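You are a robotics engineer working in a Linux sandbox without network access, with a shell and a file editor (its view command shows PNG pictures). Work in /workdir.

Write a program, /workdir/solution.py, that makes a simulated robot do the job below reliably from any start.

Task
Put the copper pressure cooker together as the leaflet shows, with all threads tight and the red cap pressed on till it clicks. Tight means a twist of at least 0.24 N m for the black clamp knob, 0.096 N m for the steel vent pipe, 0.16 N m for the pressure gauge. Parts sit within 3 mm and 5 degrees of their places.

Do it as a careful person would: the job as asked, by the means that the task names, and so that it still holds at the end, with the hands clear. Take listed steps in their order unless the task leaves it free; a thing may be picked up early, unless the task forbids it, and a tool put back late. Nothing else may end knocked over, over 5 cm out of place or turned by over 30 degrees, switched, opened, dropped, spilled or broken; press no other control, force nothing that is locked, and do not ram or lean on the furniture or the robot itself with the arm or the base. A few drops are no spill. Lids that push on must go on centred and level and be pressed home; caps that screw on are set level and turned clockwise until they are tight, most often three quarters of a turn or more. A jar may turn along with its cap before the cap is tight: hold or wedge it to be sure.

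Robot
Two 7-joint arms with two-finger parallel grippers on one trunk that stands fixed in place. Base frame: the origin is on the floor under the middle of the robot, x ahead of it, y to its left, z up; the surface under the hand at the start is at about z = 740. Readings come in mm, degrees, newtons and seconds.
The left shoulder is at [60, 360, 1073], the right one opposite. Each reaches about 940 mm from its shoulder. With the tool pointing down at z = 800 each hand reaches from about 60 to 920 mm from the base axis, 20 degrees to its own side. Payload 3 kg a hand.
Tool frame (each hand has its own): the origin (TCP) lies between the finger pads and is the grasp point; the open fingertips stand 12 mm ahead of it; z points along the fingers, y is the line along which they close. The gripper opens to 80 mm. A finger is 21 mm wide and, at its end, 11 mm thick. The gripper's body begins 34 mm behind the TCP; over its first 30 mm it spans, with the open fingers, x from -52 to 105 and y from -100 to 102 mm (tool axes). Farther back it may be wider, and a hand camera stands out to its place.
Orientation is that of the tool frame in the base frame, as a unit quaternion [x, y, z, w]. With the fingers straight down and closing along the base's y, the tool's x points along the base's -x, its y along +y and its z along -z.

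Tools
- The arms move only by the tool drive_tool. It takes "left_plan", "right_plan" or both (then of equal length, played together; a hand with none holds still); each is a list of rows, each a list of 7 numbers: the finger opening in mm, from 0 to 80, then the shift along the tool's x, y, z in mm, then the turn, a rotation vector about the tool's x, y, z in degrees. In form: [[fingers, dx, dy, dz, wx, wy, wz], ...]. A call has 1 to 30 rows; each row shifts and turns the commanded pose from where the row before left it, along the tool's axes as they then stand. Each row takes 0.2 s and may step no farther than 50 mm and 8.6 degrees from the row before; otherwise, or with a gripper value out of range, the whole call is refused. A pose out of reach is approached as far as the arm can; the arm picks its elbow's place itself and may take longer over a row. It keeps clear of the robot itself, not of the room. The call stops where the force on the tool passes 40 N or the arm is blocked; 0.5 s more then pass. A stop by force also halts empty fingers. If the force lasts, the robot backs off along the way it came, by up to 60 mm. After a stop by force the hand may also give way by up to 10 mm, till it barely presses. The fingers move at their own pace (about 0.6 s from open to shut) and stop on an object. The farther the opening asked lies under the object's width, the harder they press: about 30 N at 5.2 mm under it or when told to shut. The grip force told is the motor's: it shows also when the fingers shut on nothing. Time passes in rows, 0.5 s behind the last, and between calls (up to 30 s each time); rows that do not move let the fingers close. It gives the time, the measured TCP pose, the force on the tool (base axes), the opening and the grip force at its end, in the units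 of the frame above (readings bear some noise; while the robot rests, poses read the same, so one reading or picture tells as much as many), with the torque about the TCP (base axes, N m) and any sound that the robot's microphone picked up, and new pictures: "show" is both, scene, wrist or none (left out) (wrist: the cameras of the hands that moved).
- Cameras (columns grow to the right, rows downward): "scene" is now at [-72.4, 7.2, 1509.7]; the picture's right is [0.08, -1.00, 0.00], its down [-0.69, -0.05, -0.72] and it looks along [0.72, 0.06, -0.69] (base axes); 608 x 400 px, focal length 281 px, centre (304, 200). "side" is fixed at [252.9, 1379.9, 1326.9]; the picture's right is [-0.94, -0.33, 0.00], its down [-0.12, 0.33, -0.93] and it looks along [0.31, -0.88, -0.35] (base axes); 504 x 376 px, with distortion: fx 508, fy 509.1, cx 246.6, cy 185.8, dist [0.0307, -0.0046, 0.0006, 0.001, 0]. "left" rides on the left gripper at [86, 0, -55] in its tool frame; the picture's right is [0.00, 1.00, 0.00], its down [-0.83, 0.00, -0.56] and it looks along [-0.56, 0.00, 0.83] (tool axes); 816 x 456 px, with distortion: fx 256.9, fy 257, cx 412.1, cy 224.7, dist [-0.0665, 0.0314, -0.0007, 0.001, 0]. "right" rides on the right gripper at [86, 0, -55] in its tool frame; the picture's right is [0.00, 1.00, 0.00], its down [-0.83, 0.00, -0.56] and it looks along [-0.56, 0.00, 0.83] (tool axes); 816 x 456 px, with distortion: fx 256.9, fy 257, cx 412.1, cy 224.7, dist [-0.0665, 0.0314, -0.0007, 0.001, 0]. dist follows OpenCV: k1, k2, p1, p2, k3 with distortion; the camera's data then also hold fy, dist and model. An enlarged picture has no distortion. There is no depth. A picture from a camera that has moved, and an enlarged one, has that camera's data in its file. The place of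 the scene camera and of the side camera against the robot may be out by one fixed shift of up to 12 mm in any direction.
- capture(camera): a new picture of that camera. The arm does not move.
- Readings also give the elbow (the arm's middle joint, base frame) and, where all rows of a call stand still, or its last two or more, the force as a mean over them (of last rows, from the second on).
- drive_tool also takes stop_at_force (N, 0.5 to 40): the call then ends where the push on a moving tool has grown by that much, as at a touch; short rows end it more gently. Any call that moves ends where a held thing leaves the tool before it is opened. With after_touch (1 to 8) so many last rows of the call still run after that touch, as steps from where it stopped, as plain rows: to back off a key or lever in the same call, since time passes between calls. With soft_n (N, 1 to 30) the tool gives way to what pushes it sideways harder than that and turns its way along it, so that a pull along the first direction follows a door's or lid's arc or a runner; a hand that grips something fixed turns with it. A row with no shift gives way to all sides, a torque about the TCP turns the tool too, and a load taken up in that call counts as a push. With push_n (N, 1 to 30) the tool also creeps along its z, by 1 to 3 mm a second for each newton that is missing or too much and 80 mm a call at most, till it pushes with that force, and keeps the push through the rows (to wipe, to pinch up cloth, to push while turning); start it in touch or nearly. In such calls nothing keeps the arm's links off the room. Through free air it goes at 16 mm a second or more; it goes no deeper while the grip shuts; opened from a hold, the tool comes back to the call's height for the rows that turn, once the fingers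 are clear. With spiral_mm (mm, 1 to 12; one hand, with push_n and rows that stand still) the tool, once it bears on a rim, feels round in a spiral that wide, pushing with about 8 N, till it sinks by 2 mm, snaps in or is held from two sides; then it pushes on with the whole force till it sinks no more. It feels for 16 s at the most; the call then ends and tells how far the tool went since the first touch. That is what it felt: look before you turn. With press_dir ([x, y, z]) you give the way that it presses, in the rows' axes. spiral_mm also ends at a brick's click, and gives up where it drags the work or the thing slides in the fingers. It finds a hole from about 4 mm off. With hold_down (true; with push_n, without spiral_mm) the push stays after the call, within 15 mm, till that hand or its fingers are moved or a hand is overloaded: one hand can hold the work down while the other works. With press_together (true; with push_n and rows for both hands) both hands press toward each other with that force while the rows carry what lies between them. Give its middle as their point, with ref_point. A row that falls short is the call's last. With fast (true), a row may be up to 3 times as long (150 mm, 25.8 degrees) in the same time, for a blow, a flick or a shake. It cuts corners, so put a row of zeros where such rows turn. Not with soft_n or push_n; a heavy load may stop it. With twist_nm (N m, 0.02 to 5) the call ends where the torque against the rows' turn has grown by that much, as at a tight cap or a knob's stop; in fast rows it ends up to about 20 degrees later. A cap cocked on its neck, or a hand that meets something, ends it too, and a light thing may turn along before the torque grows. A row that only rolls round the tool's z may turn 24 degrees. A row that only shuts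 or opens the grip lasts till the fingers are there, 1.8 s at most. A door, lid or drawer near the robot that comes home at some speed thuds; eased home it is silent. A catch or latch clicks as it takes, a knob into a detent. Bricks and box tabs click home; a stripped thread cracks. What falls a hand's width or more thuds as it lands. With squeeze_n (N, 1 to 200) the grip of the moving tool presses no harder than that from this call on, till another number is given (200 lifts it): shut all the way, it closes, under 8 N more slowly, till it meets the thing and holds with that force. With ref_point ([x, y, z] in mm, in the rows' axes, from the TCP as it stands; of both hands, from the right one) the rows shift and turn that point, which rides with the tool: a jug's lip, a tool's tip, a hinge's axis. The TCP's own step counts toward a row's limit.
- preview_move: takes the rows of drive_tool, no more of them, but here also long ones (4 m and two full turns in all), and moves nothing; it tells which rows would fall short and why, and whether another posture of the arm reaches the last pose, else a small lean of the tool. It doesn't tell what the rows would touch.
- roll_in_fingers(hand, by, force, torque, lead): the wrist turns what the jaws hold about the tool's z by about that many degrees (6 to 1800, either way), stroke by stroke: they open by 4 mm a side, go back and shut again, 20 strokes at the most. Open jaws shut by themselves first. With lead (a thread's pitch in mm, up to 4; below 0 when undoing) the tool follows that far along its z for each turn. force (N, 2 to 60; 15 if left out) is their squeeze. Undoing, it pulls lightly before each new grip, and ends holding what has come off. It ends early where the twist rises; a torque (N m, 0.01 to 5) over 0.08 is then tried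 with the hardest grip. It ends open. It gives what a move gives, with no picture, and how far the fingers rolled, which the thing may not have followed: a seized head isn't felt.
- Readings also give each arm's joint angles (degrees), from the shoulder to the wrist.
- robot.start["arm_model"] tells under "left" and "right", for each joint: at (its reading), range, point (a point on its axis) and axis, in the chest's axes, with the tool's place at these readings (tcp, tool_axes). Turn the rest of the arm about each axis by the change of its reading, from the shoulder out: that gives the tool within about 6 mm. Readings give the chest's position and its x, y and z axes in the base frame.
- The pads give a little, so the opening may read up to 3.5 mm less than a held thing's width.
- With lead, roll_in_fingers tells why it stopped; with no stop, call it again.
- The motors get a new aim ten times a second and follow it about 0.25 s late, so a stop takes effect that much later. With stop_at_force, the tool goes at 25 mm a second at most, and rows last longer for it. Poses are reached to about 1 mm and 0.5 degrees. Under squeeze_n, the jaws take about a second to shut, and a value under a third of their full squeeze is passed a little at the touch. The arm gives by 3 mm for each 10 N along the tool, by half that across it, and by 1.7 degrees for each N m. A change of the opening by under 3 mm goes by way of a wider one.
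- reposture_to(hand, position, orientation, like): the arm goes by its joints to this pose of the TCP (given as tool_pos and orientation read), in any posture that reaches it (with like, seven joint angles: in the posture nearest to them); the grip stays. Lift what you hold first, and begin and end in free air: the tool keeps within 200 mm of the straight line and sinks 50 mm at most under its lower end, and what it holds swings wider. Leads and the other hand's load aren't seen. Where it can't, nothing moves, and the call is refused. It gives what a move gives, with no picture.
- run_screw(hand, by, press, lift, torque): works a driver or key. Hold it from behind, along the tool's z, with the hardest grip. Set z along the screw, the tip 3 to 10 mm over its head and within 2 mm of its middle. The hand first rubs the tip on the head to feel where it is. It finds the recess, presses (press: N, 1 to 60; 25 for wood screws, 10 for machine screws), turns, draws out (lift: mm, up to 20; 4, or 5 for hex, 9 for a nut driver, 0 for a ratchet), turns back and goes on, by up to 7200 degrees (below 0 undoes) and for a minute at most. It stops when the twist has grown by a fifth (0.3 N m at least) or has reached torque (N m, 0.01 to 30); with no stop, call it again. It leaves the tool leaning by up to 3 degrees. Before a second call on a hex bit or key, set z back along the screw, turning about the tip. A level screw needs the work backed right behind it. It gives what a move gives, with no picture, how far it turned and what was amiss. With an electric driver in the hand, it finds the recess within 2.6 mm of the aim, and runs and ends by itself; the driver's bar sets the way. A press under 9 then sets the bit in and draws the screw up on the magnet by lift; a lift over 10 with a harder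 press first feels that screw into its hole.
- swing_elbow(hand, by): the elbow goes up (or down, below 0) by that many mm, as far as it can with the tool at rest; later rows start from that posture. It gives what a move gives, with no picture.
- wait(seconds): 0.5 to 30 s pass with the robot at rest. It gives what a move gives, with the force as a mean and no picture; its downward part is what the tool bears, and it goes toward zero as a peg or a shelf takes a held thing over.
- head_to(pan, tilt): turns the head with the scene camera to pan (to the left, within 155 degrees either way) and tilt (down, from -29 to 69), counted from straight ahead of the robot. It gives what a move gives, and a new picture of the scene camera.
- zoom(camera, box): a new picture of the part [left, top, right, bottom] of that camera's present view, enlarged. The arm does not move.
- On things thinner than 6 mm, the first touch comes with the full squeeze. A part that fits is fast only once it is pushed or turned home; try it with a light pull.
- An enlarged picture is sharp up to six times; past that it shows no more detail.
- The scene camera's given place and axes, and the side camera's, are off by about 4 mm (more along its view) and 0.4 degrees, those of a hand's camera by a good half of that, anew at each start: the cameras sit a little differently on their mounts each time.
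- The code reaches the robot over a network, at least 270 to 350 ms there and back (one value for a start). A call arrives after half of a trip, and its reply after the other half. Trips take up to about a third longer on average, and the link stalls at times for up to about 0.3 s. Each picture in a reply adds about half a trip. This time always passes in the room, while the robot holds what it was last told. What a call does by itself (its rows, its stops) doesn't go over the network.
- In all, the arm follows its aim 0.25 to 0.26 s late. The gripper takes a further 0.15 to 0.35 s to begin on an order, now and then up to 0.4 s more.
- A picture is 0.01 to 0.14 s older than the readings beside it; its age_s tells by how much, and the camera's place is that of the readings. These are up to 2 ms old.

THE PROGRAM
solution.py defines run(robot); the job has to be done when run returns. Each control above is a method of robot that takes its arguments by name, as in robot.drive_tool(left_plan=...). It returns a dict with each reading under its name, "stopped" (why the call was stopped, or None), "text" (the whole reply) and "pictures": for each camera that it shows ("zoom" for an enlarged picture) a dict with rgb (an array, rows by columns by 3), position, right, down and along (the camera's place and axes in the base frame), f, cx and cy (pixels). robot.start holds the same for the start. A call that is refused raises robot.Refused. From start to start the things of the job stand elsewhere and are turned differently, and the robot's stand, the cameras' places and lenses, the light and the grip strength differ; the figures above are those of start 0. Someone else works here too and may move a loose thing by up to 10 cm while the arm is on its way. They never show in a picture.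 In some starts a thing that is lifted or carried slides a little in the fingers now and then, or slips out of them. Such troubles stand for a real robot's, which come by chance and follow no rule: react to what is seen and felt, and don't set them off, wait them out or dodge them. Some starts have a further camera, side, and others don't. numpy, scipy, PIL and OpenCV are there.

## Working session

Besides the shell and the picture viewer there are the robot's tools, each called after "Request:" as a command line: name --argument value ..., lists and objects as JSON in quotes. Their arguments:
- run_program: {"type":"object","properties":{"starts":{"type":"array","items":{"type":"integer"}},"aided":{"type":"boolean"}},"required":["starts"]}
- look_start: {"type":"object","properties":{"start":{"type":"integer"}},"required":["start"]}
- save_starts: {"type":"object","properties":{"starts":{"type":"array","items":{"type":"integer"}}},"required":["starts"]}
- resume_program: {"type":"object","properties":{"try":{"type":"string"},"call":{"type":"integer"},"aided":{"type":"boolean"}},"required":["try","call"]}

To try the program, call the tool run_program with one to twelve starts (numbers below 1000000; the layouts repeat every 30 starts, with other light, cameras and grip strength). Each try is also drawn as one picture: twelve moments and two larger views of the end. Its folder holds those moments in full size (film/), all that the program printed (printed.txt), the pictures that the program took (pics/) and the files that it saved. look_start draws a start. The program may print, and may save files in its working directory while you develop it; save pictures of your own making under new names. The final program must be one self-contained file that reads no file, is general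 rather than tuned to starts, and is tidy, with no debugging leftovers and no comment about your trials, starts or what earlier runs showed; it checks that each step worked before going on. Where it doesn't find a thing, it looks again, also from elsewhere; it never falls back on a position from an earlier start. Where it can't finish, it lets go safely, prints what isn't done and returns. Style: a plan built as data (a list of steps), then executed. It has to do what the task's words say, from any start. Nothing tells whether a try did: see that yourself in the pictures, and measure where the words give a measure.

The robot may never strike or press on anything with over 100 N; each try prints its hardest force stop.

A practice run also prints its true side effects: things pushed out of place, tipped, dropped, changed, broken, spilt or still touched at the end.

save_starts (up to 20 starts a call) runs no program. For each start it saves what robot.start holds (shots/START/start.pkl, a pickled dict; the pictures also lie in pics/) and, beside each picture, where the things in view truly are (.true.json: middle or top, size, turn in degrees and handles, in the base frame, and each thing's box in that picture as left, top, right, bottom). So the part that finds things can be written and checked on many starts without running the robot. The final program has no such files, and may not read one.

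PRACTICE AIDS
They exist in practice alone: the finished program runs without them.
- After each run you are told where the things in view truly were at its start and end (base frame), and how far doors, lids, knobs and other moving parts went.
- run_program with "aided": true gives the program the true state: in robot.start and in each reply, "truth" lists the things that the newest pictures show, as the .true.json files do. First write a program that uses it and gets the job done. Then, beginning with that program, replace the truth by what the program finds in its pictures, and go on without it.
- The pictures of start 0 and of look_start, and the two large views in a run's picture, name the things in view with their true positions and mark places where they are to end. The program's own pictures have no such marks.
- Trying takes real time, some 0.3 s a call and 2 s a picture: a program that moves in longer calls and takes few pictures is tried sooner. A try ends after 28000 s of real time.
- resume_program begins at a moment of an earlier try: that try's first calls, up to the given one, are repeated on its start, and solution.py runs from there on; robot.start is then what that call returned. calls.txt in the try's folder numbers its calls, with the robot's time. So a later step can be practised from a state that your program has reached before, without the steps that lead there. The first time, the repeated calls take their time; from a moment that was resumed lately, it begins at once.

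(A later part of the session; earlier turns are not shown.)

```bash
cd /workdir && cat src/d_arm.py src/e_camera.py src/f_parts.py
```

```text
# ---------------------------------------------------------------------------------------------
# Arms
# ---------------------------------------------------------------------------------------------

OPEN, SHUT = 80.0, 0.0
ROWS_PER_CALL = 30
GIVE = 0.3
FULL_SQUEEZE = 200


class Kinematics:
    """The joint model of one arm, for many poses at a time."""

    def __init__(self, model, chest):
        self.rest = np.array(model["at"], float)
        self.axes = unit(model["axis"]) @ chest[:3, :3].T
        self.points = carry(chest, model["point"])
        self.tool = chest @ frame(np.array(model["tool_axes"]).T, model["tcp"])
        self.limits = np.array(model["range"], float)
        self.shoulder = self.points[0]
        self.sense = np.sign(self.axes[0][2])

    def forward(self, joints):
        """Tool poses, and the axes and places of the joints."""
        pose = np.tile(np.eye(4), (len(joints), 1, 1))
        axes, points = [], []
        for axis, point, change in zip(self.axes, self.points, (joints - self.rest).T):
            axes.append(pose[:, :3, :3] @ axis)
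            points.append(carry(pose, point))
            link = np.tile(np.eye(4), (len(joints), 1, 1))
            link[:, :3, :3] = Rotation.from_rotvec(np.outer(change, axis), degrees=True).as_matrix()
            link[:, :3, 3] = point - link[:, :3, :3] @ point
            pose = pose @ link
        return pose @ self.tool, np.stack(axes, 1), np.stack(points, 1)

    def solve(self, poses):
        """Elbow-up joint angles for these poses, and by how many degrees each stays within range."""
        poses = np.reshape(poses, (-1, 4, 4))
        out = heading(place_of(poses) - 200 * axis_of(poses) - self.shoulder)
        joints = np.tile([0.0, 35, 0, 95, 0, 50, 0], (len(poses), 1))
        joints[:, 0] = self.sense * out
        middle = self.limits[6].mean()
        joints[:, 6] = middle + wrap(self.sense * (out - self.twist(poses)) - middle)
        for _ in range(25):
            now, axes, points = self.forward(joints)
            miss = np.concatenate([(place_of(poses) - place_of(now)) / 200,
                                   np.radians(turn_of(poses @ inverse(now))),
                                   -0.02 * np.radians(joints[:, 2:3])], axis=1)
            jacobian = np.zeros((len(poses), 7, 7))
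            jacobian[:, :3] = np.cross(axes, place_of(now)[:, None] - points).transpose(0, 2, 1) / 200
            jacobian[:, 3:6] = axes.transpose(0, 2, 1)
            jacobian[:, 6, 2] = 0.02
            normal = jacobian.transpose(0, 2, 1) @ jacobian + 2e-3 * np.eye(7)
            step = np.degrees(np.linalg.solve(normal, jacobian.transpose(0, 2, 1) @ miss[..., None])[..., 0])
            joints += step * np.minimum(1, 20 / np.abs(step).max(axis=1, keepdims=True).clip(1e-9))
            joints[:, 3] = np.maximum(joints[:, 3], 30)
        joints[:, 6] = middle + wrap(joints[:, 6] - middle)
        slack = np.minimum(joints - self.limits[:, 0], self.limits[:, 1] - joints)
        slack[:, 3] = np.minimum(slack[:, 3], joints[:, 3] - 33)
        slack[:, 2], slack[:, 4], slack[:, 6] = 55 - np.abs(joints[:, 2]), 90 - np.abs(joints[:, 4]), slack[:, 6] - 15
        reached = np.abs(miss[:, :6]).max(axis=1) < 0.005
        return joints, np.where(reached, slack.min(axis=1), -90.0)

    @staticmethod
    def twist(poses):
        """The yaw of a hand once its lean is taken out."""
        quaternion = Rotation.from_matrix((poses @ FINGERS_DOWN)[..., :3, :3]).as_quat()
        return wrap(2 * np.degrees(np.arctan2(quaternion[..., 2], quaternion[..., 3])))


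class Link:
    """The robot's controls, with its newest readings and the sounds heard so far."""

    def __init__(self, robot):
        self.robot, self.readings, self.sounds = robot, dict(robot.start), []

    def call(self, control, **arguments):
        try:
            reply = getattr(self.robot, control)(**arguments)
        except self.robot.Refused as refusal:
            raise Trouble(f"{control} was refused: {refusal}") from None
        self.readings.update({key: value for key, value in reply.items() if key != "pictures"})
        self.sounds += [word for line in reply["text"].splitlines() if line.startswith("heard") for word in re.findall("[a-z]+", line)[1:]]
        return reply


class Arm:
    """One arm with its gripper."""

    def __init__(self, link, name):
        self.link, self.name = link, name
        start = link.readings
        chest = frame(np.array(start["chest axes"]).T, start["chest position"])
        self.kinematics = Kinematics(start["arm_model"][name], chest)
        self.side = np.sign(self.kinematics.shoulder[1])
        self.opening = OPEN
        self.aim = self.pose

    def reading(self, what):
        return np.array(self.link.readings[f"{self.name}_{what}"], float)

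    @property
    def pose(self):
        return frame(Rotation.from_quat(self.reading("orientation")).as_matrix(), self.reading("tool_pos"))

    @property
    def width(self):
        return float(self.reading("grip_width"))

    @property
    def force(self):
        return self.reading("ft_force")

    @property
    def twist(self):
        """The torque against a clockwise turn, as seen from above."""
        return self.reading("wrist_torque")[2]

    def slack(self, poses):
        return self.kinematics.solve(poses)[1]

    def within_reach(self, poses):
        """The poses, with those that are too far out drawn in toward the shoulder."""
        poses = np.array(poses)
        inward = unit((self.kinematics.shoulder - place_of(poses)) * [1, 1, 0])
        short = flat_distance(place_of(poses), self.kinematics.shoulder) > 600
        for _ in range(30):
            if short.any():
                short[short] = self.slack(poses[short]) < 1
                poses[short, :3, 3] += 6 * inward[short]
        return list(poses)

    def command(self, control, **arguments):
        """A control that moves the arm by itself."""
        reply = self.link.call(control, hand=self.name, **arguments)
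        self.aim = self.pose
        return reply

    def follow(self, way, **options):
        """Drives along a way of poses and finger openings, one row each, and gives the last reply."""
        for first in range(0, len(way), ROWS_PER_CALL):
            rows = []
            for item in way[first:first + ROWS_PER_CALL]:
                pose, self.opening = (self.aim, item) if np.isscalar(item) else (item, self.opening)
                step = inverse(self.aim) @ pose
                rows.append([round(float(v), 4) for v in (self.opening, *place_of(step), *turn_of(step))])
                self.aim = pose
            reply = self.link.call("drive_tool", **{f"{self.name}_plan": rows}, **options)
            gap, spin = place_of(self.pose) - place_of(self.aim), turn_of(self.pose @ inverse(self.aim))
            if reply["stopped"] or "push_n" in options or np.linalg.norm(gap) > 5 or np.linalg.norm(spin) > 2:
                self.aim = shift(-GIVE * (self.force @ axis_of(self.pose)) * axis_of(self.pose)) @ self.pose
            elif np.linalg.norm(self.force) < 2.5:
                self.aim = shift(gap / 3) @ turn(spin / 3, place_of(self.aim)) @ self.aim
            if "out of reach" in reply["text"]:
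                self.aim = self.pose
                raise Trouble(f"the {self.name} hand fell short of its aim")
            if reply["stopped"]:
                break
        return reply

    def line(self, target, step=35.0, start=None):
        """Poses along the straight way to the target."""
        start = self.aim if start is None else start
        way, spin = place_of(target) - place_of(start), turn_of(target @ inverse(start))
        count = int(np.ceil(max(np.linalg.norm(way) / step, np.linalg.norm(spin) / 8, 1)))
        return [shift(way * t) @ turn(spin * t, place_of(start)) @ start for t in np.arange(1, count + 1) / count]

    def arc(self, start, target, step=40.0):
        """Poses along a straight way on which the hand turns round the side that its last joint allows."""
        kinematics = self.kinematics
        ends = np.array([start, target])
        joints, _ = kinematics.solve(ends)
        twists = kinematics.twist(ends)
        expected = kinematics.sense * (np.diff(joints[:, 0]) - np.diff(joints[:, 6]))[0]
        spin = expected + wrap(twists[1] - twists[0] - expected)
        leans = [turn_of(swing(-Z, axis_of(end))) for end in ends]
        way = place_of(target) - place_of(start)
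        angle = np.hypot(spin, np.linalg.norm(leans[1] - leans[0])) + 0.2 * np.linalg.norm(leans[1] - leans[0])
        count = int(np.ceil(max(np.linalg.norm(way) / step, angle / 7.5, 1)))
        return [shift(place_of(start) + way * t) @ turn(leans[0] * (1 - t) + leans[1] * t)
                @ turn(Z * (twists[0] + spin * t)) @ FINGERS_DOWN for t in np.arange(1, count + 1) / count]

    def move(self, target, step=35.0, **options):
        return self.follow(self.line(target, step) + [target], **options)

    def hold_still(self, rows=2, **options):
        return self.follow([self.aim] * rows, **options)

    def settle(self, target, within=0.6):
        """Nudges the aim till the hand reads as being at the target."""
        for _ in range(5):
            way, spin = place_of(target) - place_of(self.pose), turn_of(target @ inverse(self.pose))
            way, spin = way * (np.abs(way) > within), spin * (np.abs(spin) > 0.5)
            if not way.any() and not spin.any():
                break
            aim = shift(way) @ turn(spin, place_of(self.aim)) @ self.aim
            if self.follow(self.line(aim, 4) + [aim], stop_at_force=8)["stopped"]:
                break

    def set_fingers(self, opening, **options):
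        return self.follow([min(opening, OPEN), self.aim], **options)

    def lower(self, depth, step=1.0, force=4.0):
        """Goes straight down and tells whether it touched something on the way."""
        return bool(self.move(raised(self.aim, -depth), step, stop_at_force=force)["stopped"])


# ---------------------------------------------------------------------------------------------
# The hand and its camera
# ---------------------------------------------------------------------------------------------

TOLD_MOUNT = frame(Rotation.from_euler("xyz", [-34.2, 0, 90], degrees=True).as_matrix(), [85.6, 0, -54.4])
PAD_EDGES = np.array([[(9.31, 9.09, -4.5), (9.31, 9.09, 8.5)], [(8.0, 7.77, -5.92), (-8.0, 7.77, -5.92)],
                      [(-8.78, 0.7, -5.15), (-8.84, 6.0, -5.27)], [(5.8, 1.0, 12.17), (5.89, 7.3, 12.28)],
                      [(9.36, 13.89, -4.5), (9.29, 13.78, 8.5)]])
PAD_MIDDLE = 3.7
PALM = block((-21, 21), (-102, 102), (-100, -33))
HAND_POINTS = np.concatenate([
    block((-36, 46), (-104, 104), (-100, -32.5)).surface(8), block((-53, -29), (-17, 17), (-85, -43)).surface(8), cylinder(50, -240, -100).surface(16),
    carry(turn(X * 90), Prism([(20, -100), (90, -84), (108, -69), (89, -46), (72, -60), (20, -88)], -17, 17).surface(8))])
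NARROWEST_ZOOM = 136


def finger_blocks(width):
    steps = [((0.0, 13.6), (-5.0, 12.5)), ((7.5, 19.0), (-13.0, -5.0)), ((11.0, 25.0), (-33.0, -13.0))]
    return [block((-9.3, 9.3), side * (width / 2 + np.array(ys)), zs) for side in (1, -1) for ys, zs in steps]


def finger_points(width):
    return Shape(*finger_blocks(width)).surface(4.5)


def pad_outline(pose):
    """Points and directions of the sharp edges of the open fingers."""
    ends = np.concatenate([(PAD_EDGES + Y * OPEN / 2) * [1, side, 1] for side in (1, -1)])
    along = np.linspace(0, 1, 12)[:, None, None]
    points = ends[:, 0] * (1 - along) + ends[:, 1] * along
    directions = np.broadcast_to(unit(ends[:, 1] - ends[:, 0]), points.shape)
    return carry(pose, points.reshape(-1, 3)), directions.reshape(-1, 3) @ pose[:3, :3].T


class Camera:
    """The camera on one hand."""

    def __init__(self, arm):
        self.arm, self.mount, self.biases = arm, TOLD_MOUNT, []
        self.lens = arm.link.readings["pictures"][arm.name]
        self.picture_size = np.array(self.lens["rgb"].shape[1::-1])

    def picture(self, box=None):
        if box is None:
            return self.arm.link.call("capture", camera=self.arm.name)["pictures"][self.arm.name]
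        return self.arm.link.call("zoom", camera=self.arm.name, box=box)["pictures"]["zoom"]

    def view_from(self, tool):
        """What the camera would frame with the hand at that pose."""
        return View(self.lens, tool @ self.mount, tool=tool)

    def box_round(self, points, tool):
        pixels = self.view_from(tool).project(points).clip(0, self.picture_size)
        shape = self.picture_size / self.picture_size[0]
        size = shape * np.clip((np.ptp(pixels, axis=0) / shape).max() + 6, NARROWEST_ZOOM, self.picture_size[0])
        corner = ((pixels.min(axis=0) + pixels.max(axis=0) - size) / 2).clip(0, self.picture_size - size)
        return [int(v) for v in (*corner, *(corner + size))]

    def look(self, points=None):
        """A new view, enlarged round the points if there are any."""
        arm = self.arm
        picture = self.picture(None if points is None else self.box_round(points, arm.pose))
        axes = Rotation.from_matrix(np.array([picture["right"], picture["down"], picture["along"]]).T)
        told = frame(axes.as_matrix(), picture["position"]) @ inverse(TOLD_MOUNT)
        bias = np.r_[place_of(arm.pose) - place_of(told), turn_of(arm.pose @ inverse(told))]
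        if not self.biases or np.abs(bias - self.biases[-1]).max() > 0.02:
            self.biases.append(bias)
        bias = np.median(self.biases, axis=0)
        tool = shift(bias[:3]) @ turn(bias[3:], place_of(told)) @ told
        hand = Shape(*finger_blocks(arm.width), PALM)
        return View(picture, tool @ self.mount, tool, [(hand, tool)])

    def calibrate(self):
        """Finds how the camera sits on its mount from the edges of the open fingers; tells whether it could."""
        here = np.eye(4)
        points, directions = pad_outline(here)
        margin = lattice(*[(-7, 7)] * 3)
        both = View(self.picture(self.box_round((points[:, None] + margin).reshape(-1, 3), here)), self.mount)
        offsets = lattice(spread(8, 0.8), spread(8, 0.8), spread(15, 1.5)) @ self.mount[:3, :3].T
        seeming = shift(offsets[both.match(points, directions, offsets, 1.0).argmax()])
        points = carry(seeming, points)
        views = [View(self.picture(self.box_round(points[side * points[:, 1] > 0], here)), self.mount) for side in (1, -1)]

        def outline(view, pose):
            edge, way = pad_outline(pose)
            return edge[view.frames(edge)], way[view.frames(edge)]

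        seeming, support = align(outline, views, seeming, place_of(self.mount), (5, 5, 5, 0.1, 0.1, 0.3), reaches_from(1.5))
        if support > 0.5:
            self.mount = inverse(seeming) @ self.mount
        return support > 0.5


# ---------------------------------------------------------------------------------------------
# The parts. Each has its origin in the middle of its foot; the pot's handles and the lid's ears lie along x.
# ---------------------------------------------------------------------------------------------

STUDS = [(-110.0, 0.0), (110.0, 0.0)]
PIPE_POST, CAP_POST, GAUGE_POST = (-43.45, -30.45), (43.45, -30.45), (0.0, 53.0)
TURN_STEP = 15


def hexagon(radius, at):
    return toward(np.arange(30.0, 390, 60))[:, :2] * radius + at


def post(radius, bottom, top, at):
    return Lathe([(0, bottom), (radius, bottom), (radius, top - 1), (radius - 1, top), (0, top)], at=at)


def lobes():
    angles = np.arange(0.0, 360, 10)
    return toward(angles)[:, :2] * (16.6 - 1.28 * np.cos(np.radians(6 * angles)))[:, None]


POT = Shape(
    Lathe([(0, 0), (76, 0), (77.7, 1), (77.7, 86), (90.5, 86), (90.5, 93.75), (87.4, 93.75), (87.4, 89.7),
           (76.25, 89.7), (76.25, 6.1), (74, 4), (0, 4)], creases=(5, 6, 7, 8, 9)),
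    *[block((0.71 * x, 1.14 * x), (-23.3, 23.3), (73.4, 83.9), creases=False) for x, _ in STUDS],
    *[post(3.97, 83, 120, at) for at in STUDS])
TRIVET = Shape(block((-66.9, 66.9), (-1.5, 1.5), (0, 15.6)), block((-1.5, 1.5), (-66.9, 66.9), (0, 15.5)))
INSERT = Shape(Lathe([(0, 0), (70.9, 0), (71.7, 36), (70.1, 36), (69.3, 4.8), (3.95, 3), (3.95, 49), (9.85, 49),
                      (9.85, 61.3), (0, 61.3)], creases=(3, 4, 8)))
RING = Shape(Lathe([(76.4, 0), (85.5, 0), (85.5, 9.8), (76.4, 9.8)], creases=(2, 3)))
LID = Shape(
    Lathe([(0, 0), (74, 0), (74, 6.9), (89.1, 6.9), (89.1, 10.7), (76.9, 10.7), (71.4, 17), (50, 18), (0, 18)], (4, 5)),
    Lathe([(0, 17), (13.8, 17), (13.8, 20.8), (6.75, 20.8), (6.75, 34.2), (12.7, 34.2), (15.7, 36.6), (15.7, 45.3),
           (13.3, 48.8), (0, 48.8)]),
    *[Lathe([(4.9, 7), (14.65, 7), (14.65, 10.6), (4.9, 10.6)], (2, 3), at) for at in STUDS],
    Prism(hexagon(7.8, PIPE_POST), 16, 19.35), post(2.55, 17, 27.9, PIPE_POST),
    Prism(hexagon(8.9, GAUGE_POST), 16, 19.45), post(4.7, 17, 28.7, GAUGE_POST),
    cylinder(10.9, 16, 19.5, CAP_POST, creases=(2,)), post(5.95, 17, 27.3, CAP_POST),
    unseen=[block((0.78 * x, 0.93 * x), (-12, 12), (6.6, 11.1)) for x, _ in STUDS])
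KNOB = Shape(Prism(lobes(), 9.5, 17, creases=False),
             Lathe([(4.2, 0), (9.6, 0), (9.6, 10.5), (9.8, 11.5), (9.8, 18.55), (4.2, 18.55)], creases=(0, 1, 4, 5)))
PIPE = Shape(Lathe([(0, 0), (9.9, 0), (9.9, 11.2), (3.55, 11.2), (3.55, 30), (2.45, 31.85), (0, 31.85)], (1, 2, 3)))
CAP = Shape(Lathe([(0, 0), (10.3, 0), (10.3, 13.25), (6.1, 15.2), (0, 16)], creases=(1, 2)))
GAUGE = Shape(Lathe([(0, 0), (9.3, 0), (9.3, 9.9), (5.7, 12.45), (5.7, 33.55), (18.95, 33.55), (18.95, 45.05),
                     (16.85, 45.9), (0, 45.9)], creases=(1, 2, 3, 5, 6, 7)))
WEIGHT = Shape(Lathe([(0, 0), (13.3, 0), (13.3, 20.35), (5.75, 22.7), (5.75, 25.1), (0, 25.6)], (1, 2, 3, 4)))
BOARD = Shape(block((-155, 155), (-26, 26), (0, 7.6)), *[cylinder(2.25, 7, 13.3, (x, 0)) for x in range(-125, 150, 50)])
LEAFLET = Shape(block((0, 6), (-208, 208), (0, 4)), unseen=[block((6, 120), (-208, 208), (0, 300))])
SMALL_THING = Shape(cylinder(24, 0, 46))

RED, BRASS, BLUE, BLACK, STEEL = (4.35, 1.8, 0.35), (4.4, 0.6, 1.7), (4.7, -0.9, -0.6), (4.1, 0.1, 0.2), (4.8, 0.1, 0.2)
TONE_SCATTER = (0.5, 0.5, 0.6)


@dataclass(eq=False)
class Grip:
    """A pose of the hand in a part's frame, the width between the pads, and how little it is liked."""
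    pose: np.ndarray
    width: float
    cost: float


def grips(places, width, yaws=(0,), leans=(0, 8, 16, 25, 35), cost=0.0):
    """Grips with the middle of the pads at one of the places, the first of which is the best."""
    return [Grip(hand_pose(place, yaw, lean) @ shift(0, 0, -PAD_MIDDLE), width, cost + rank + min(abs(lean), 90) / 8)
            for rank, place in enumerate(places) for yaw in yaws for lean in sorted({*leans, *-np.array(leans)})]


@dataclass(eq=False)
class Part:
    """A thing on the table.

    It looks the same after each turn by its period. A large one is searched for by its edges at one
    level; a small one may also lie on its side, at one of the given tilts. Its marks have its tone.
    Once mounted, it has the part that it sits on as its base.
    """
    name: str
    shape: Shape
    period: float
    grips: list = ()
    level: float = None
    lying: tuple = ()
    tone: tuple = None
    marks: np.ndarray = None
    pose: np.ndarray = None
    base: "Part" = None

    def __post_init__(self):
        self.points = self.shape.surface(np.clip(self.shape.size / 40, 2.5, 12))
        self.marks = self.points if self.marks is None else self.marks
        self.turns = np.array([turn(Z * angle) for angle in np.arange(0, 360, self.period)])
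        self.radius = flat_distance(self.points, 0).max()

    @property
    def middle(self):
        return carry(self.pose, self.shape.middle)

    @property
    def root(self):
        return self.base.root if self.base else self

    def resting(self, place, tilt=0.0, yaw=0.0):
        """The pose with its middle over a place and its lowest point at that height."""
        pose = turn(Z * yaw) @ turn(Y * tilt)
        foot = carry(pose, self.shape.middle * Z) * [1, 1, 0] + Z * carry(pose, self.points)[:, 2].min()
        return shift(place - foot) @ pose


def kit():
    """The things on the table, by name."""
    any_lean = (0, 8, 16, 25, 35, 45, 55, 65, 75, 90, 105, 115, 125, 135, 145, 155, 165, 180)

    def round_grips(heights, width, yaws=(0,)):
        return grips(np.outer(heights, Z), width, yaws, any_lean)

    collar = toward(np.arange(0.0, 360, 20)) * 8.5 + [*CAP_POST, 19.5]
    parts = [
        Part("pot", POT, 180, level=89),
        Part("ring", RING, TURN_STEP, grips([(0, 81, 12.5)], 9, yaws=(0, 180)), level=9.8, tone=BLUE),
        Part("lid", LID, 360, grips([(0, 0, 41)], 31.4, range(0, 360, TURN_STEP)), level=12, tone=RED, marks=collar),
        Part("insert", INSERT, TURN_STEP, grips([(0, 0, 55)], 19.7), level=36, tone=STEEL),
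        Part("trivet", TRIVET, 90, grips([(0, 0, 19.5)], 24, yaws=(45,), leans=(0,))
             + grips([(16, 0, 19.5), (-16, 0, 19.5)], 3.5, cost=2), level=15.6),
        Part("board", BOARD, 180, level=7.6),
        Part("leaflet", LEAFLET, 360, level=2),
        *[Part(name, KNOB, 60, round_grips((16, 13), 35.8, range(0, 60, TURN_STEP)), lying=(90, 49), tone=BLACK)
          for name in ("first knob", "second knob")],
        Part("vent pipe", PIPE, TURN_STEP, round_grips((11, 14, 6), 19.8), lying=(90, 108), tone=STEEL),
        Part("cap", CAP, TURN_STEP, round_grips((11.5, 14.5, 7), 20.6), lying=(90,), tone=RED),
        Part("gauge", GAUGE, TURN_STEP, round_grips((39.5, 36.5), 37.9), lying=(74, 90), tone=STEEL),
        Part("weight", WEIGHT, TURN_STEP, round_grips((14, 18, 10), 26.6), lying=(90,), tone=BRASS)]
    return {part.name: part for part in parts}
```

```bash
cd /workdir && cat src/g_cell.py src/h_plan_view.py src/i_scout.py
```

```text
# ---------------------------------------------------------------------------------------------
# The work place: what stands where, and ways for the hands that keep clear of it
# ---------------------------------------------------------------------------------------------

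TABLE = 740.0
GRIP_GAP = 4.5
LEAST_SLACK, LEAST_ROOM, TRAVEL_ROOM = 3.0, 1.0, 20.0


class Cell:
    """The two hands and the things on the table. One hand works at a time, and may hold a part."""

    def __init__(self, robot):
        self.link = Link(robot)
        self.arms = [Arm(self.link, name) for name in ("left", "right")]
        self.cameras = {arm: Camera(arm) for arm in self.arms}
        self.parts = kit()
        self.table_top = self.arm = self.load = self.hold = None

    def standing_parts(self, but=()):
        return [part for part in self.parts.values() if part.pose is not None and part not in (*but, self.load)]

    def scenery(self, but=()):
        """Shapes and poses of all that may hide something."""
        return [(part.shape, part.pose) for part in self.standing_parts(but)]

    def relocate(self, part, pose):
        """Notes a part's new pose. All that is assembled with it has slid along."""
        slide = standing(place_of(pose) * [1, 1, 0]) @ standing(-place_of(part.pose) * [1, 1, 0])
        if part.period > 90:
            slide = turn(Z * turn_of(pose @ inverse(part.pose))[2], place_of(pose)) @ slide
        for other in self.standing_parts([part]):
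            if other.root is part.root:
                other.pose = slide @ other.pose
        part.pose = pose

    def room(self, poses, points, but=(), within=8.0):
        """For each pose, how near the points that it carries come to the table or to a part."""
        poses = np.reshape(poses, (-1, 4, 4))
        if len(poses) > 60:
            return np.concatenate([self.room(poses[i:i + 60], points, but, within) for i in range(0, len(poses), 60)])
        cloud = carry(poses, points)
        least = np.minimum(cloud[..., 2].min(axis=1) - TABLE, within)
        reach = flat_distance(cloud, place_of(poses)[:, None]).max() + within
        for part in self.standing_parts(but):
            if flat_distance(place_of(poses), part.middle).min() > reach + part.shape.size / 2:
                continue
            corners = carry(part.pose, lattice(*part.shape.box.T))
            near = cloud[..., 2] < corners[:, 2].max() + within
            near[near] = ((cloud[near] > corners.min(axis=0) - within) & (cloud[near] < corners.max(axis=0) + within)).all(-1)
            if near.any():
                np.minimum.at(least, np.nonzero(near)[0], part.shape.distance(carry(inverse(part.pose), cloud[near]), within))
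        return least

    def bulk(self, arm):
        """Points of a hand and of what it holds, in the tool's frame."""
        points = [HAND_POINTS, finger_points(max(arm.width, arm.opening))]
        if self.load and arm is self.arm:
            points.append(carry(self.hold, self.load.points))
        return np.concatenate(points)

    def travel(self, arm, target):
        """Goes to the target, no lower on the way than is needed to clear all things."""
        target = arm.within_reach([target])[0]
        straight, bulk = np.array([arm.aim, *arm.arc(arm.aim, target)]), self.bulk(arm)
        for level in straight[:, 2, 3].min() + np.arange(0, 300, 12):
            way = straight.copy()
            way[:, 2, 3] = np.maximum(way[:, 2, 3], level)
            if self.room(way, bulk, within=TRAVEL_ROOM).min() >= TRAVEL_ROOM:
                break
        rows = []
        for pose in [*arm.within_reach(way), target]:
            rows += arm.line(pose, 45 if rows and pose is not target else 25, rows[-1] if rows else None)
        if arm.follow(rows + [target])["stopped"]:
            raise Trouble(f"the {arm.name} hand was stopped on its way")

    def park(self, arm):
        home = hand_pose((430, arm.side * 520, TABLE + 280))
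        if np.linalg.norm(place_of(inverse(home) @ arm.aim)) > 10:
            self.travel(arm, home)

    def use(self, arm):
        """Parks the other hand, and opens this one with its elbow up."""
        for other in self.arms:
            if other is not arm:
                self.park(other)
        self.arm, arm.opening = arm, OPEN
        if abs(arm.reading("joint angles")[2]) > 22:
            arm.command("swing_elbow", by=150)

    def pose_costs(self, arm, poses, opening):
        """How awkward each of these hand poses is to come down to; infinite where it can't be done."""
        costs = np.where((tilt_of(poses) > 100) & (np.abs(poses[:, 2, 1]) < 0.4), 0.0, np.inf)
        points = np.concatenate([HAND_POINTS, finger_points(opening)])
        costs[(poses[:, 2] @ np.c_[points, np.ones(len(points))].T).min(axis=1) < TABLE + LEAST_ROOM] = np.inf
        fine = np.isfinite(costs)
        if fine.any():
            joints, slack = arm.kinematics.solve(np.concatenate([poses[fine], raised(poses[fine], 70)]))
            slack = slack.reshape(2, -1).min(axis=0)
            costs[fine] = (np.where(slack >= LEAST_SLACK, (14 - slack).clip(0) / 4, np.inf)
                           + np.abs(joints[:len(slack), 6] - arm.kinematics.limits[6].mean()) / 200)
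        for height in (0, 15, 35, 60):
            fine = np.isfinite(costs)
            if fine.any():
                room = self.room(raised(poses[fine], height), points)
                costs[fine] += np.where(room >= LEAST_ROOM, (4 - room).clip(0) / 3, np.inf)
        return costs

    def viewpoints(self, part, count=2):
        """An arm, and poses of its hand from which the camera sees a part from different sides."""
        yaws, leans, heights = lattice(np.arange(-180, 180, 30), (0, 15, 35), (95, 150)).T
        points = carry(part.pose, part.points[::max(len(part.points) // 40, 1)])
        poses = np.array([hand_pose(part.middle + Z * (height + part.shape.size / 10) - toward(yaw) * (20 + 1.5 * lean), yaw, lean)
                          for yaw, lean, height in zip(yaws, leans, heights)])
        awkwardness = leans / 15 + heights / 50
        awkwardness[self.room(poses, np.r_[HAND_POINTS, finger_points(OPEN)], within=TRAVEL_ROOM) < TRAVEL_ROOM] = np.inf
        for i in np.flatnonzero(np.isfinite(awkwardness)):
            awkwardness[i] += 10 * np.mean(~self.cameras[self.arms[0]].view_from(poses[i]).sees(points, self.scenery([part])))
        best = (np.inf, None, [])
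        for arm in self.arms:
            slack = arm.slack(np.concatenate([poses, raised(poses, 50)])).reshape(2, -1).min(axis=0)
            costs = awkwardness + np.where(slack >= LEAST_SLACK, (14 - slack).clip(0) / 4, np.inf)
            costs += np.abs(wrap(yaws - arm.kinematics.twist(arm.aim))) / 300
            total, chosen = 3.0 * (arm is not self.arm), []
            for _ in range(count):
                i = costs.argmin()
                total, chosen = total + costs[i], chosen + [poses[i]]
                costs = costs + (75 - np.abs(wrap(yaws - yaws[i]))).clip(0) / 10
            best = min(best, (total, arm, chosen), key=lambda option: option[0])
        if best[1] is None:
            raise Trouble(f"no hand can get a look at the {part.name}")
        return best[1:]


# ---------------------------------------------------------------------------------------------
# The table from above
# ---------------------------------------------------------------------------------------------

CELL = 2.5


class PlanView:
    """A map of the table top, put together from several views."""

    def __init__(self, views):
        xs, ys = np.arange(440, 1100, CELL), np.arange(-740, 800, CELL)
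        self.views, self.cells = views, lattice(xs, ys, [TABLE]).reshape(len(xs), len(ys), 3)

    def layers(self, heights, others=()):
        """For each view, its tones at these heights over the cells, and how much each counts."""
        points = self.cells + np.multiply.outer(heights, Z)
        for view in self.views:
            distance = np.linalg.norm(points - view.eye, axis=-1)
            seen = distance < 560
            seen[seen] = view.sees(points[seen] + 0.3 * Z, others)
            weight = ndimage.binary_erosion(seen, np.ones((3, 3))) * (300 / distance) ** 4
            yield view.sample(view.tones(0.8), points), weight.astype(np.float32)

    @staticmethod
    def blend(layers):
        total, weights = 0.0, 0.0
        for values, weight in layers:
            total, weights = total + values * weight[..., None], weights + weight[..., None]
        return total / (weights + 0.02)

    def peaks(self, scores, least, apart):
        """The cells with the highest scores, the best first and no two of them near each other."""
        scores = scores.copy()
        while scores.max() > least:
            cell = np.unravel_index(scores.argmax(), scores.shape)
            yield cell
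            scores[flat_distance(self.cells, self.cells[cell]) < apart] = least

    def guesses(self, part, allowed):
        """Upright poses at which the edges of a large part suit the map, the best first."""
        grain = self.blend((grain_of(cv2.GaussianBlur(tones, (0, 0), 0.7), 1.3), weight)
                           for tones, weight in self.layers(part.level))
        points, directions, _ = part.shape.outline(np.array([1.0, 1.0, 3000.0]), CELL,
                                                   lambda edge: np.abs(edge[:, 2] - part.level) < 7)
        half = int(flat_distance(points, 0).max() / CELL) + 2
        yaws = [0] if part.period == TURN_STEP else spread(min(part.period, 180) / 2, 200 / half)
        best, best_yaw = np.zeros(allowed.shape), np.zeros(allowed.shape)
        for yaw in yaws:
            template = np.zeros((2 * half + 1, 2 * half + 1, 2), np.float32)
            row, column = np.round(carry(turn(Z * yaw), points)[:, :2] / CELL + half).astype(int).T
            np.add.at(template, (row, column), toward(2 * (heading(directions) + yaw))[:, :2] * [1, -1] / len(points))
            scores = sum(cv2.filter2D(grain[..., i], -1, template[..., i], borderType=cv2.BORDER_CONSTANT) for i in (0, 1))
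            best, best_yaw = np.maximum(best, scores), np.where(scores > best, yaw, best_yaw)
        return [standing(self.cells[cell], best_yaw[cell]) for cell in itertools.islice(self.peaks(best * allowed, 0.2, 40), 4)]

    def ground(self, pot, board, scenery):
        """The outline of the table top, and the places on it where something small stands out."""
        beyond = np.full(self.cells.shape[:2], np.inf)
        if board.pose is not None:
            beyond = (np.abs(carry(inverse(board.pose), self.cells)) - BOARD.box[1])[..., :2].max(axis=-1)
        on_board = beyond < 0
        heights = 0.5 + board.level * on_board
        near_pot = np.abs(self.cells[..., 0] - pot.pose[0, 3]) < 170
        layers = []
        for tones, weight in self.layers(heights, scenery):
            detail = tones - cv2.GaussianBlur(tones, (0, 0), 1.0)
            for surface, sure in ((on_board, on_board), (~on_board, ~on_board & near_pot)):
                sample = tones[sure & (weight > 0)]
                if len(sample) > 300:
                    tones[surface] -= np.median(sample, axis=0)
                else:
                    weight[surface] = 0
            weight[np.abs(beyond) < 4] = 0
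            contrasts = [np.linalg.norm(tones / np.float32([0.8, 0.3, 0.3]), axis=-1),
                         np.linalg.norm(detail, axis=-1) / 0.12, np.ones_like(weight)]
            layers.append((np.stack(contrasts, axis=-1).clip(0, 1), weight))
        foreign, crisp, seen = np.moveaxis(self.blend(layers), -1, 0)
        regions, _ = ndimage.label(ndimage.binary_erosion((foreign < 0.65 * seen) & (seen > 0.7), iterations=2))
        top = regions == np.bincount(regions[regions > 0]).argmax()
        corners = cv2.boxPoints(cv2.minAreaRect(self.cells[ndimage.binary_dilation(top, iterations=2)][:, :2].astype(np.float32)))
        table_top = Prism(corners, TABLE - 1, TABLE + 200)
        inside = polygon_distance(table_top.corners, self.cells[..., :2].reshape(-1, 2)).reshape(seen.shape) < -5
        foreign, crisp, seen = (cv2.GaussianBlur(layer * inside, (0, 0), 2.4) for layer in (foreign, crisp, seen))
        scores = np.sqrt(foreign * crisp) / seen.clip(0.8)
        self.dbg=foreign,scores
        return table_top, [self.cells[cell] + Z * board.level * on_board[cell]
                           for cell in itertools.islice(self.peaks(scores, 0.3, 22), 30)]


# ---------------------------------------------------------------------------------------------
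# Finding the parts and keeping track of them
# ---------------------------------------------------------------------------------------------

SWEEPS = (((620, 330, 0, -12), (760, 330, 0, 0), (740, 110, 0, 0), (620, 110, 0, -12)),
          ((600, 420, 15, -12), (760, 390, 30, 0), (760, 170, -25, 0), (600, 170, -15, -12)))
SLIDING, LOOSE = (3, 3, 0.6, 0.3, 0.3, 3), (3, 3, 2, 6, 6, 10)
LEAST_SUPPORT = 0.35


def tone_error(part, pose, views, others=()):
    """How far the tone at a part's marks is from its own, in units of the usual scatter."""
    if part.tone is None:
        return 0.0
    marks, samples = carry(pose, part.marks), []
    for view in views:
        seen = view.sees(marks + 0.5 * unit(view.eye - marks), [(part.shape, pose), *others])
        if seen.any():
            samples.append(view.sample(view.tones(1), marks[seen]))
    if not samples:
        return np.inf
    return float(np.linalg.norm((np.median(np.concatenate(samples), axis=0) - part.tone) / TONE_SCATTER))


def spins_of(part, pose):
    """The poses that a small part may have taken unnoticed, by turning about its axis."""
    return [pose @ turn(Z * angle) for angle in np.arange(0, part.period if part.lying else 1, TURN_STEP)]


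class Scout:
    """Looks for the parts with the hand cameras."""

    def __init__(self, cell):
        self.cell, self.surveys = cell, 0

    def calibrate(self):
        """Calibrates each camera, at another place if its fingers don't stand out at the first."""
        for arm in self.cell.arms:
            self.cell.use(arm)
            for place, yaw in (((620, 400), 0), ((700, 250), 40), ((560, 520), -40)):
                self.cell.travel(arm, hand_pose((place[0], arm.side * place[1], TABLE + 260), yaw))
                if self.cell.cameras[arm].calibrate():
                    break
            else:
                raise Trouble(f"the {arm.name} camera does not make out its fingers")

    def look(self, points=None):
        cell = self.cell
        view = cell.cameras[cell.arm].look(points)
        if cell.load:
            view.blinds.append((cell.load.shape, view.tool @ cell.hold))
        return view

    def look_at(self, part):
        """A view of a part with a margin round it."""
        return self.look(carry(part.pose, part.points[::3] + 8 * unit(part.points[::3] - part.shape.middle)))

    def look_round(self, part, also_wide=False):
        """Views of a part from two sides."""
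        arm, poses = self.cell.viewpoints(part)
        self.cell.use(arm)
        views = []
        for pose in poses:
            self.cell.travel(arm, pose)
            views += [self.look_at(part), self.look()] if also_wide else [self.look_at(part)]
        return views

    def survey(self):
        """Looks over the whole table, from other places each time, till all parts are found."""
        cell = self.cell
        for _ in range(3):
            views = []
            for arm in sorted(cell.arms, key=lambda arm: arm is not cell.arm):
                cell.use(arm)
                for x, y, yaw, lean in SWEEPS[self.surveys % len(SWEEPS)]:
                    cell.travel(arm, hand_pose((x, 40 + arm.side * y, TABLE + 260), arm.side * yaw, lean))
                    views.append(self.look())
            self.surveys += 1
            plan = PlanView(views)
            for part in cell.parts.values():
                if part.level and not part.base and (part.name == "pot" or cell.parts["pot"].pose is not None):
                    self.find_large(part, plan)
            if cell.parts["pot"].pose is not None:
                self.find_small(plan)
            missing = [part.name for part in cell.parts.values() if part.pose is None and (part.grips or part.name == "pot")]
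            if not missing:
                return
        raise Trouble(f"not found: {', '.join(missing)}")

    def find_large(self, part, plan):
        """Confirms a large part at the pose where it was seen last, or else searches the map for it."""
        cell, others = self.cell, self.cell.scenery([part])

        def confirm(guesses, leeway):
            views = sorted(plan.views, key=lambda view: np.linalg.norm(view.eye - place_of(guesses[0])))[:4]
            fits = [fit(part.shape, guess, views, leeway, 5, others) for guess in guesses]
            fits = [(support, pose) for pose, support in fits
                    if support > (LEAST_SUPPORT if part.name != "leaflet" else 0.2) and tone_error(part, pose, views, others) < 2.2]
            return max(fits, key=lambda item: item[0])[1] if fits else None

        pose = None if part.pose is None else confirm([part.pose], SLIDING)
        if pose is None:
            allowed = np.ones(plan.cells.shape[:2], bool)
            for other in cell.standing_parts([part]):
                if other.level and other.root is not part:
                    allowed &= flat_distance(plan.cells, place_of(other.pose)) > 60
            if part.name == "leaflet":
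                behind = plan.cells - place_of(cell.parts["pot"].pose)
                allowed &= (behind[..., 0] > 150) & (np.abs(behind[..., 1]) < 250)
            for guess in plan.guesses(part, allowed):
                flipped = guess @ turn(Z * 180)
                pose = confirm({"lid": [guess, flipped], "pot": [guess if guess[0, 1] > 0 else flipped]}.get(part.name, [guess]), SLIDING)
                if pose is not None:
                    break
        if pose is None or part.pose is None:
            if not any(other.base is part for other in cell.parts.values()):
                part.pose = pose
        else:
            cell.relocate(part, pose)

    def find_small(self, plan):
        """Takes a close look at whatever stands out on the table, till no small part is missing."""
        cell = self.cell
        loose = [part for part in cell.parts.values() if part.lying and not part.base]
        cell.table_top, places = plan.ground(cell.parts["pot"], cell.parts["board"], cell.scenery(loose))
        for part in loose:
            if part.pose is not None and part.middle[2] < TABLE + 50 and not any(flat_distance(p, part.middle) < 10 for p in places[:10]):
                part.pose = None
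        for place in places:
            known = [part for part in loose if part.pose is not None]
            if len(known) < len(loose) and all(flat_distance(place, part.middle) > part.shape.size / 3 + 8 for part in known):
                self.identify(place, [part for part in loose if part.pose is None])

    def identify(self, place, suspects):
        """Tells which of the small parts is at a place, if any, and how it rests there."""
        cell = self.cell
        try:
            views = self.look_round(Part("thing", SMALL_THING, 360, pose=shift(place)))
        except Trouble:
            return
        others, board = cell.scenery(), cell.parts["board"]
        by_board = board.pose is not None and BOARD.distance(carry(inverse(board.pose), [place]), 25)[0] < 20
        levels = np.array([0, board.level]) + TABLE - place[2] if by_board and place[2] < TABLE + 10 else [0]
        offsets, best = lattice(spread(14, 2), spread(14, 2), levels), (0.0, None, None)
        for part in {part.shape: part for part in reversed(suspects)}.values():
            rests = [(0, 0), (180, 0), *itertools.product([25], range(0, 360, 45)), *itertools.product(part.lying, range(0, 360, 24))]
            guesses = [part.resting(place, *rest) for rest in rests]
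            guesses += [pose for guess in guesses[:2] for pose in spins_of(part, guess)[1:]]
            for guess in best_matches(part.shape, guesses, views, offsets, others)[:3]:
                pose, support = locate(part.shape, spins_of(part, guess), views, lattice(*[spread(2, 1)] * 3), LOOSE, others)
                merit = support + part.shape.size / 400 - 0.3 * max(tone_error(part, pose, views, others) - 1, 0)
                best = max(best, (merit, part, pose), key=lambda option: option[0])
        merit, part, pose = best
        if merit > 0.6:
            part.pose = levelled(pose) if tilt_of(pose) < 3 else pose

    def track(self, part, views, leeway=None, least=LEAST_SUPPORT):
        """The pose of a part that should be near its known one. The newest view must bear it out."""
        others = self.cell.scenery([part])
        leeway = leeway or (SLIDING if tilt_of(part.pose) < 2 else LOOSE)
        offsets = lattice(spread(8, 2), spread(8, 2), spread(leeway[2] * 2 // 2 * 2, 2))
        pose, support = locate(part.shape, spins_of(part, part.pose), views, offsets, leeway, others)
        if min(support, fit(part.shape, pose, views[-1:], [0.05] * 6, 0.7, others)[1] * 1.4) < least:
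            raise Trouble(f"the {part.name} is not where it was")
        return pose

    def check_hold(self):
        """Measures how the load sits in the fingers."""
        cell, part = self.cell, self.cell.load
        camera = cell.cameras[cell.arm]
        view = camera.look(carry(cell.arm.pose @ cell.hold, part.points[::3] + 6 * unit(part.points[::3] - part.shape.middle)))
        view = view.seen_from_tool()
        guesses = [turn(Y * angle, Z * PAD_MIDDLE) @ cell.hold for angle in (0, -7, 7, -14, 14, -22, 22)]
        hold, support = locate(part.shape, guesses, [view], lattice(spread(10, 2), [0], spread(10, 2)), (1.5, 0.7, 1.5, 1.5, 3, 3))
        if support < LEAST_SUPPORT:
            raise Trouble(f"the {part.name} is not in the fingers as it should be")
        cell.hold = hold
```

```bash
cd /workdir && cat dev/spy.py dev/r1.py dev/off.py dev/build.sh; ls runs | tail -8; ls runs/024*
```

```text
# ---- dev spying (not part of the solution)
import pickle, time, sys, traceback, os, resource
np.set_printoptions(precision=1, suppress=True, linewidth=220)
import builtins
def log(*a):
    with open('log.txt','a') as f: builtins.print(*a,file=f)
SPY={'n':0,'cell':None,'save':[]}
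def now(): 
    return f"[{SPY['cell'].link.readings['time_s']:.0f}s c{SPY['n']} cpu{time.process_time():.0f}]"
def pp(P): return 'None' if P is None else f"{place_of(P)} T{tilt_of(P):.1f} y{heading(P[:3,0]):.1f}"
def wrap_method(cls,name,after):
    old=getattr(cls,name)
    def new(self,*a,**k):
        r=old(self,*a,**k); after(self,r,*a,**k); return r
    setattr(cls,name,new)
_ci=Cell.__init__
def ci(self,robot): SPY['cell']=self; _ci(self,robot)
Cell.__init__=ci
def _call(self,r,control,**k):
    SPY['n']+=1
    ex=[l[:110] for l in r['text'].splitlines() if l.startswith('heard') or ('stopped' in l and 'as much as was asked' not in l) or 'out of reach' in l]
    if ex: log(now(),'   !',control,ex)
wrap_method(Link,'call',_call)
LAST={}
_loc=locate
def locate(shape,guesses,views,offsets,leeway,others=()):
    r=_loc(shape,guesses,views,offsets,leeway,others); LAST.update(shape=shape,guess=guesses[0],views=views,res=r,others=others); return r
def draw(tag,things=None):
    ims=[]
    for v in LAST['views'][-4:]:
        im=np.ascontiguousarray(v.rgb.copy())
        for sh,pose in things or [(LAST['shape'],LAST['res'][0])]:
            for p in v.project(v.outline(sh,pose,LAST['others'])[0]): cv2.circle(im,tuple(np.round(p*16).astype(int)),16,(0,255,0),-1,cv2.LINE_AA,4)
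        ims.append(cv2.resize(im,(816,456)))
    cv2.imwrite('d%04d_%s.jpg'%(SPY['n'],tag.replace(' ','_')),np.hstack(ims)[...,::-1])
def packed(v): 
    n={id(p.shape):p.name for p in SPY['cell'].parts.values()}
    return dict(pic={k:(cv2.imencode('.png',x)[1] if k=='rgb' else x) for k,x in v.picture.items()},camera=v.camera,tool=v.tool,width=SPY['cell'].arm.width,load=[(n[id(s)],P) for s,P in v.blinds if id(s) in n])
def keep(tag,views,**k):
    c=SPY['cell']
    with open('views.pkl','ab') as f: pickle.dump(dict(tag=tag,n=SPY['n'],views=[packed(v) for v in views],poses={n:p.pose for n,p in c.parts.items() if p is not c.load},truth=c.link.readings.get('truth'),**k),f)
def guarded(cls,name,label):
    old=getattr(cls,name)
    def new(self,*a,**k):
        c=SPY['cell']; nm=(a[0] if a else c.load).name; ok=False
        try: r=old(self,*a,**k); ok=True; return r
        finally:
            if LAST:
                P,s=LAST['res']; g=LAST['guess']
                log(now(),f"  {label} {nm} {pp(P) if label=='track' else ''} d{carry(P,LAST['shape'].middle)-carry(g,LAST['shape'].middle)} r{turn_of(P@inverse(g))} s{s:.2f}"+('' if ok else ' FAILED')+(f' w{c.arm.width}' if label=='hold' else ''))
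                draw(label+'_'+nm)
                if not ok or s<0.5: keep(label,LAST['views'],name=nm,guess=g,res=P)
    setattr(cls,name,new)
guarded(Scout,'track','track'); guarded(Scout,'check_hold','hold')
wrap_method(Scout,'find_large',lambda s,r,part,plan:log(now(),'  large',part.name,pp(part.pose)))
_lr=Scout.look_round
def lr(self,part,**k): LAST['round']=_lr(self,part,**k); return LAST['round']
Scout.look_round=lr
_id=Scout.identify
def idf(self,place,suspects):
    _id(self,place,suspects); f=[p for p in suspects if p.pose is not None]
    V=LAST['round']; keep('identify',V,place=place,suspects=[p.name for p in suspects])
    if f:
        p=f[0]; o=self.cell.scenery([p]); LAST.update(views=V,others=o); draw('id_'+p.name,[(p.shape,p.pose)])
        log(now(),'  id',place,p.name,pp(p.pose),'mid',p.middle,'s%.2f tone %.1f'%(fit(p.shape,p.pose,V,[.05]*6,.7,o)[1],tone_error(p,p.pose,V,o)))
    else: log(now(),'  id',place,'nothing')
Scout.identify=idf
wrap_method(Scout,'find_small',lambda s,r,plan:keep('survey',plan.views))
wrap_method(Camera,'calibrate',lambda s,r:log(now(),'  calib',r,place_of(s.mount)))

def spied(run):
    def wrapped(robot):
        try: run(robot)
        except Exception as e:
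            log(traceback.format_exc()); print('CRASH',repr(e)[:150])
        log(now(),'mem',resource.getrusage(resource.RUSAGE_SELF).ru_maxrss//1024)
    return wrapped
@spied
def run(robot):
    cell=Cell(robot); scout=Scout(cell); scout.calibrate(); scout.survey()
import sys,time,glob; sys.path.insert(0,'/workdir/dev')
from data import *
def records(path):
    with open(path,'rb') as f:
        while True:
            try: yield pickle.load(f)
            except EOFError: return
def unpack(d,K):
    pic=dict(d['pic']); pic['rgb']=cv2.imdecode(pic['rgb'],1)
    return View(pic,d['camera'],d['tool'],[(Shape(*finger_blocks(d['width']),PALM),d['tool'])]+[(K[n].shape,P) for n,P in d['load']])
class FakeCell(Cell):
    def __init__(s,poses):
        s.parts=kit(); s.load=None
        for n,P in poses.items(): s.parts[n].pose=P
def pp(P): return 'None' if P is None else f"{place_of(P).round(1)} T{tilt_of(P):.1f} h{heading(axis_of(P)):.0f}"
def overlay(views,things,others=()):
    ims=[]
    for v in views:
        im=np.ascontiguousarray(v.rgb.copy())
        for sh,P in things: dots(im,v.project(v.outline(sh,P,others)[0]))
        ims.append(im)
    return ims
def replay_id(r):
    c=FakeCell(r['poses']); sus=[c.parts[n] for n in r['suspects']]
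    for p in sus: p.pose=None
    V=[unpack(d,c.parts) for d in r['views']]; sc=Scout(c); sc.look_round=lambda *a,**k:V
    t=time.process_time(); sc.identify(r['place'],sus); f=[p for p in sus if p.pose is not None]
    return c,V,(f[0] if f else None),time.process_time()-t
#!/bin/bash
# build.sh [experiment.py]: solution.py from src, with an experiment appended if given
cd /workdir; cat src/*.py > dev/sol.py; cat src/*.py "$@" > solution.py; python3 -m py_compile solution.py
022_start0
023_start1
023_start15
023_start17
023_start18
023_start2
023_start4
024_start4
calls.txt
d0031_id_first_knob.jpg
d0035_id_weight.jpg
d0039_id_second_knob.jpg
d0043_id_cap.jpg
d0048_id_gauge.jpg
d0052_id_vent_pipe.jpg
film
film.png
log.txt
pics
printed.txt
solution.py
views.pkl
```

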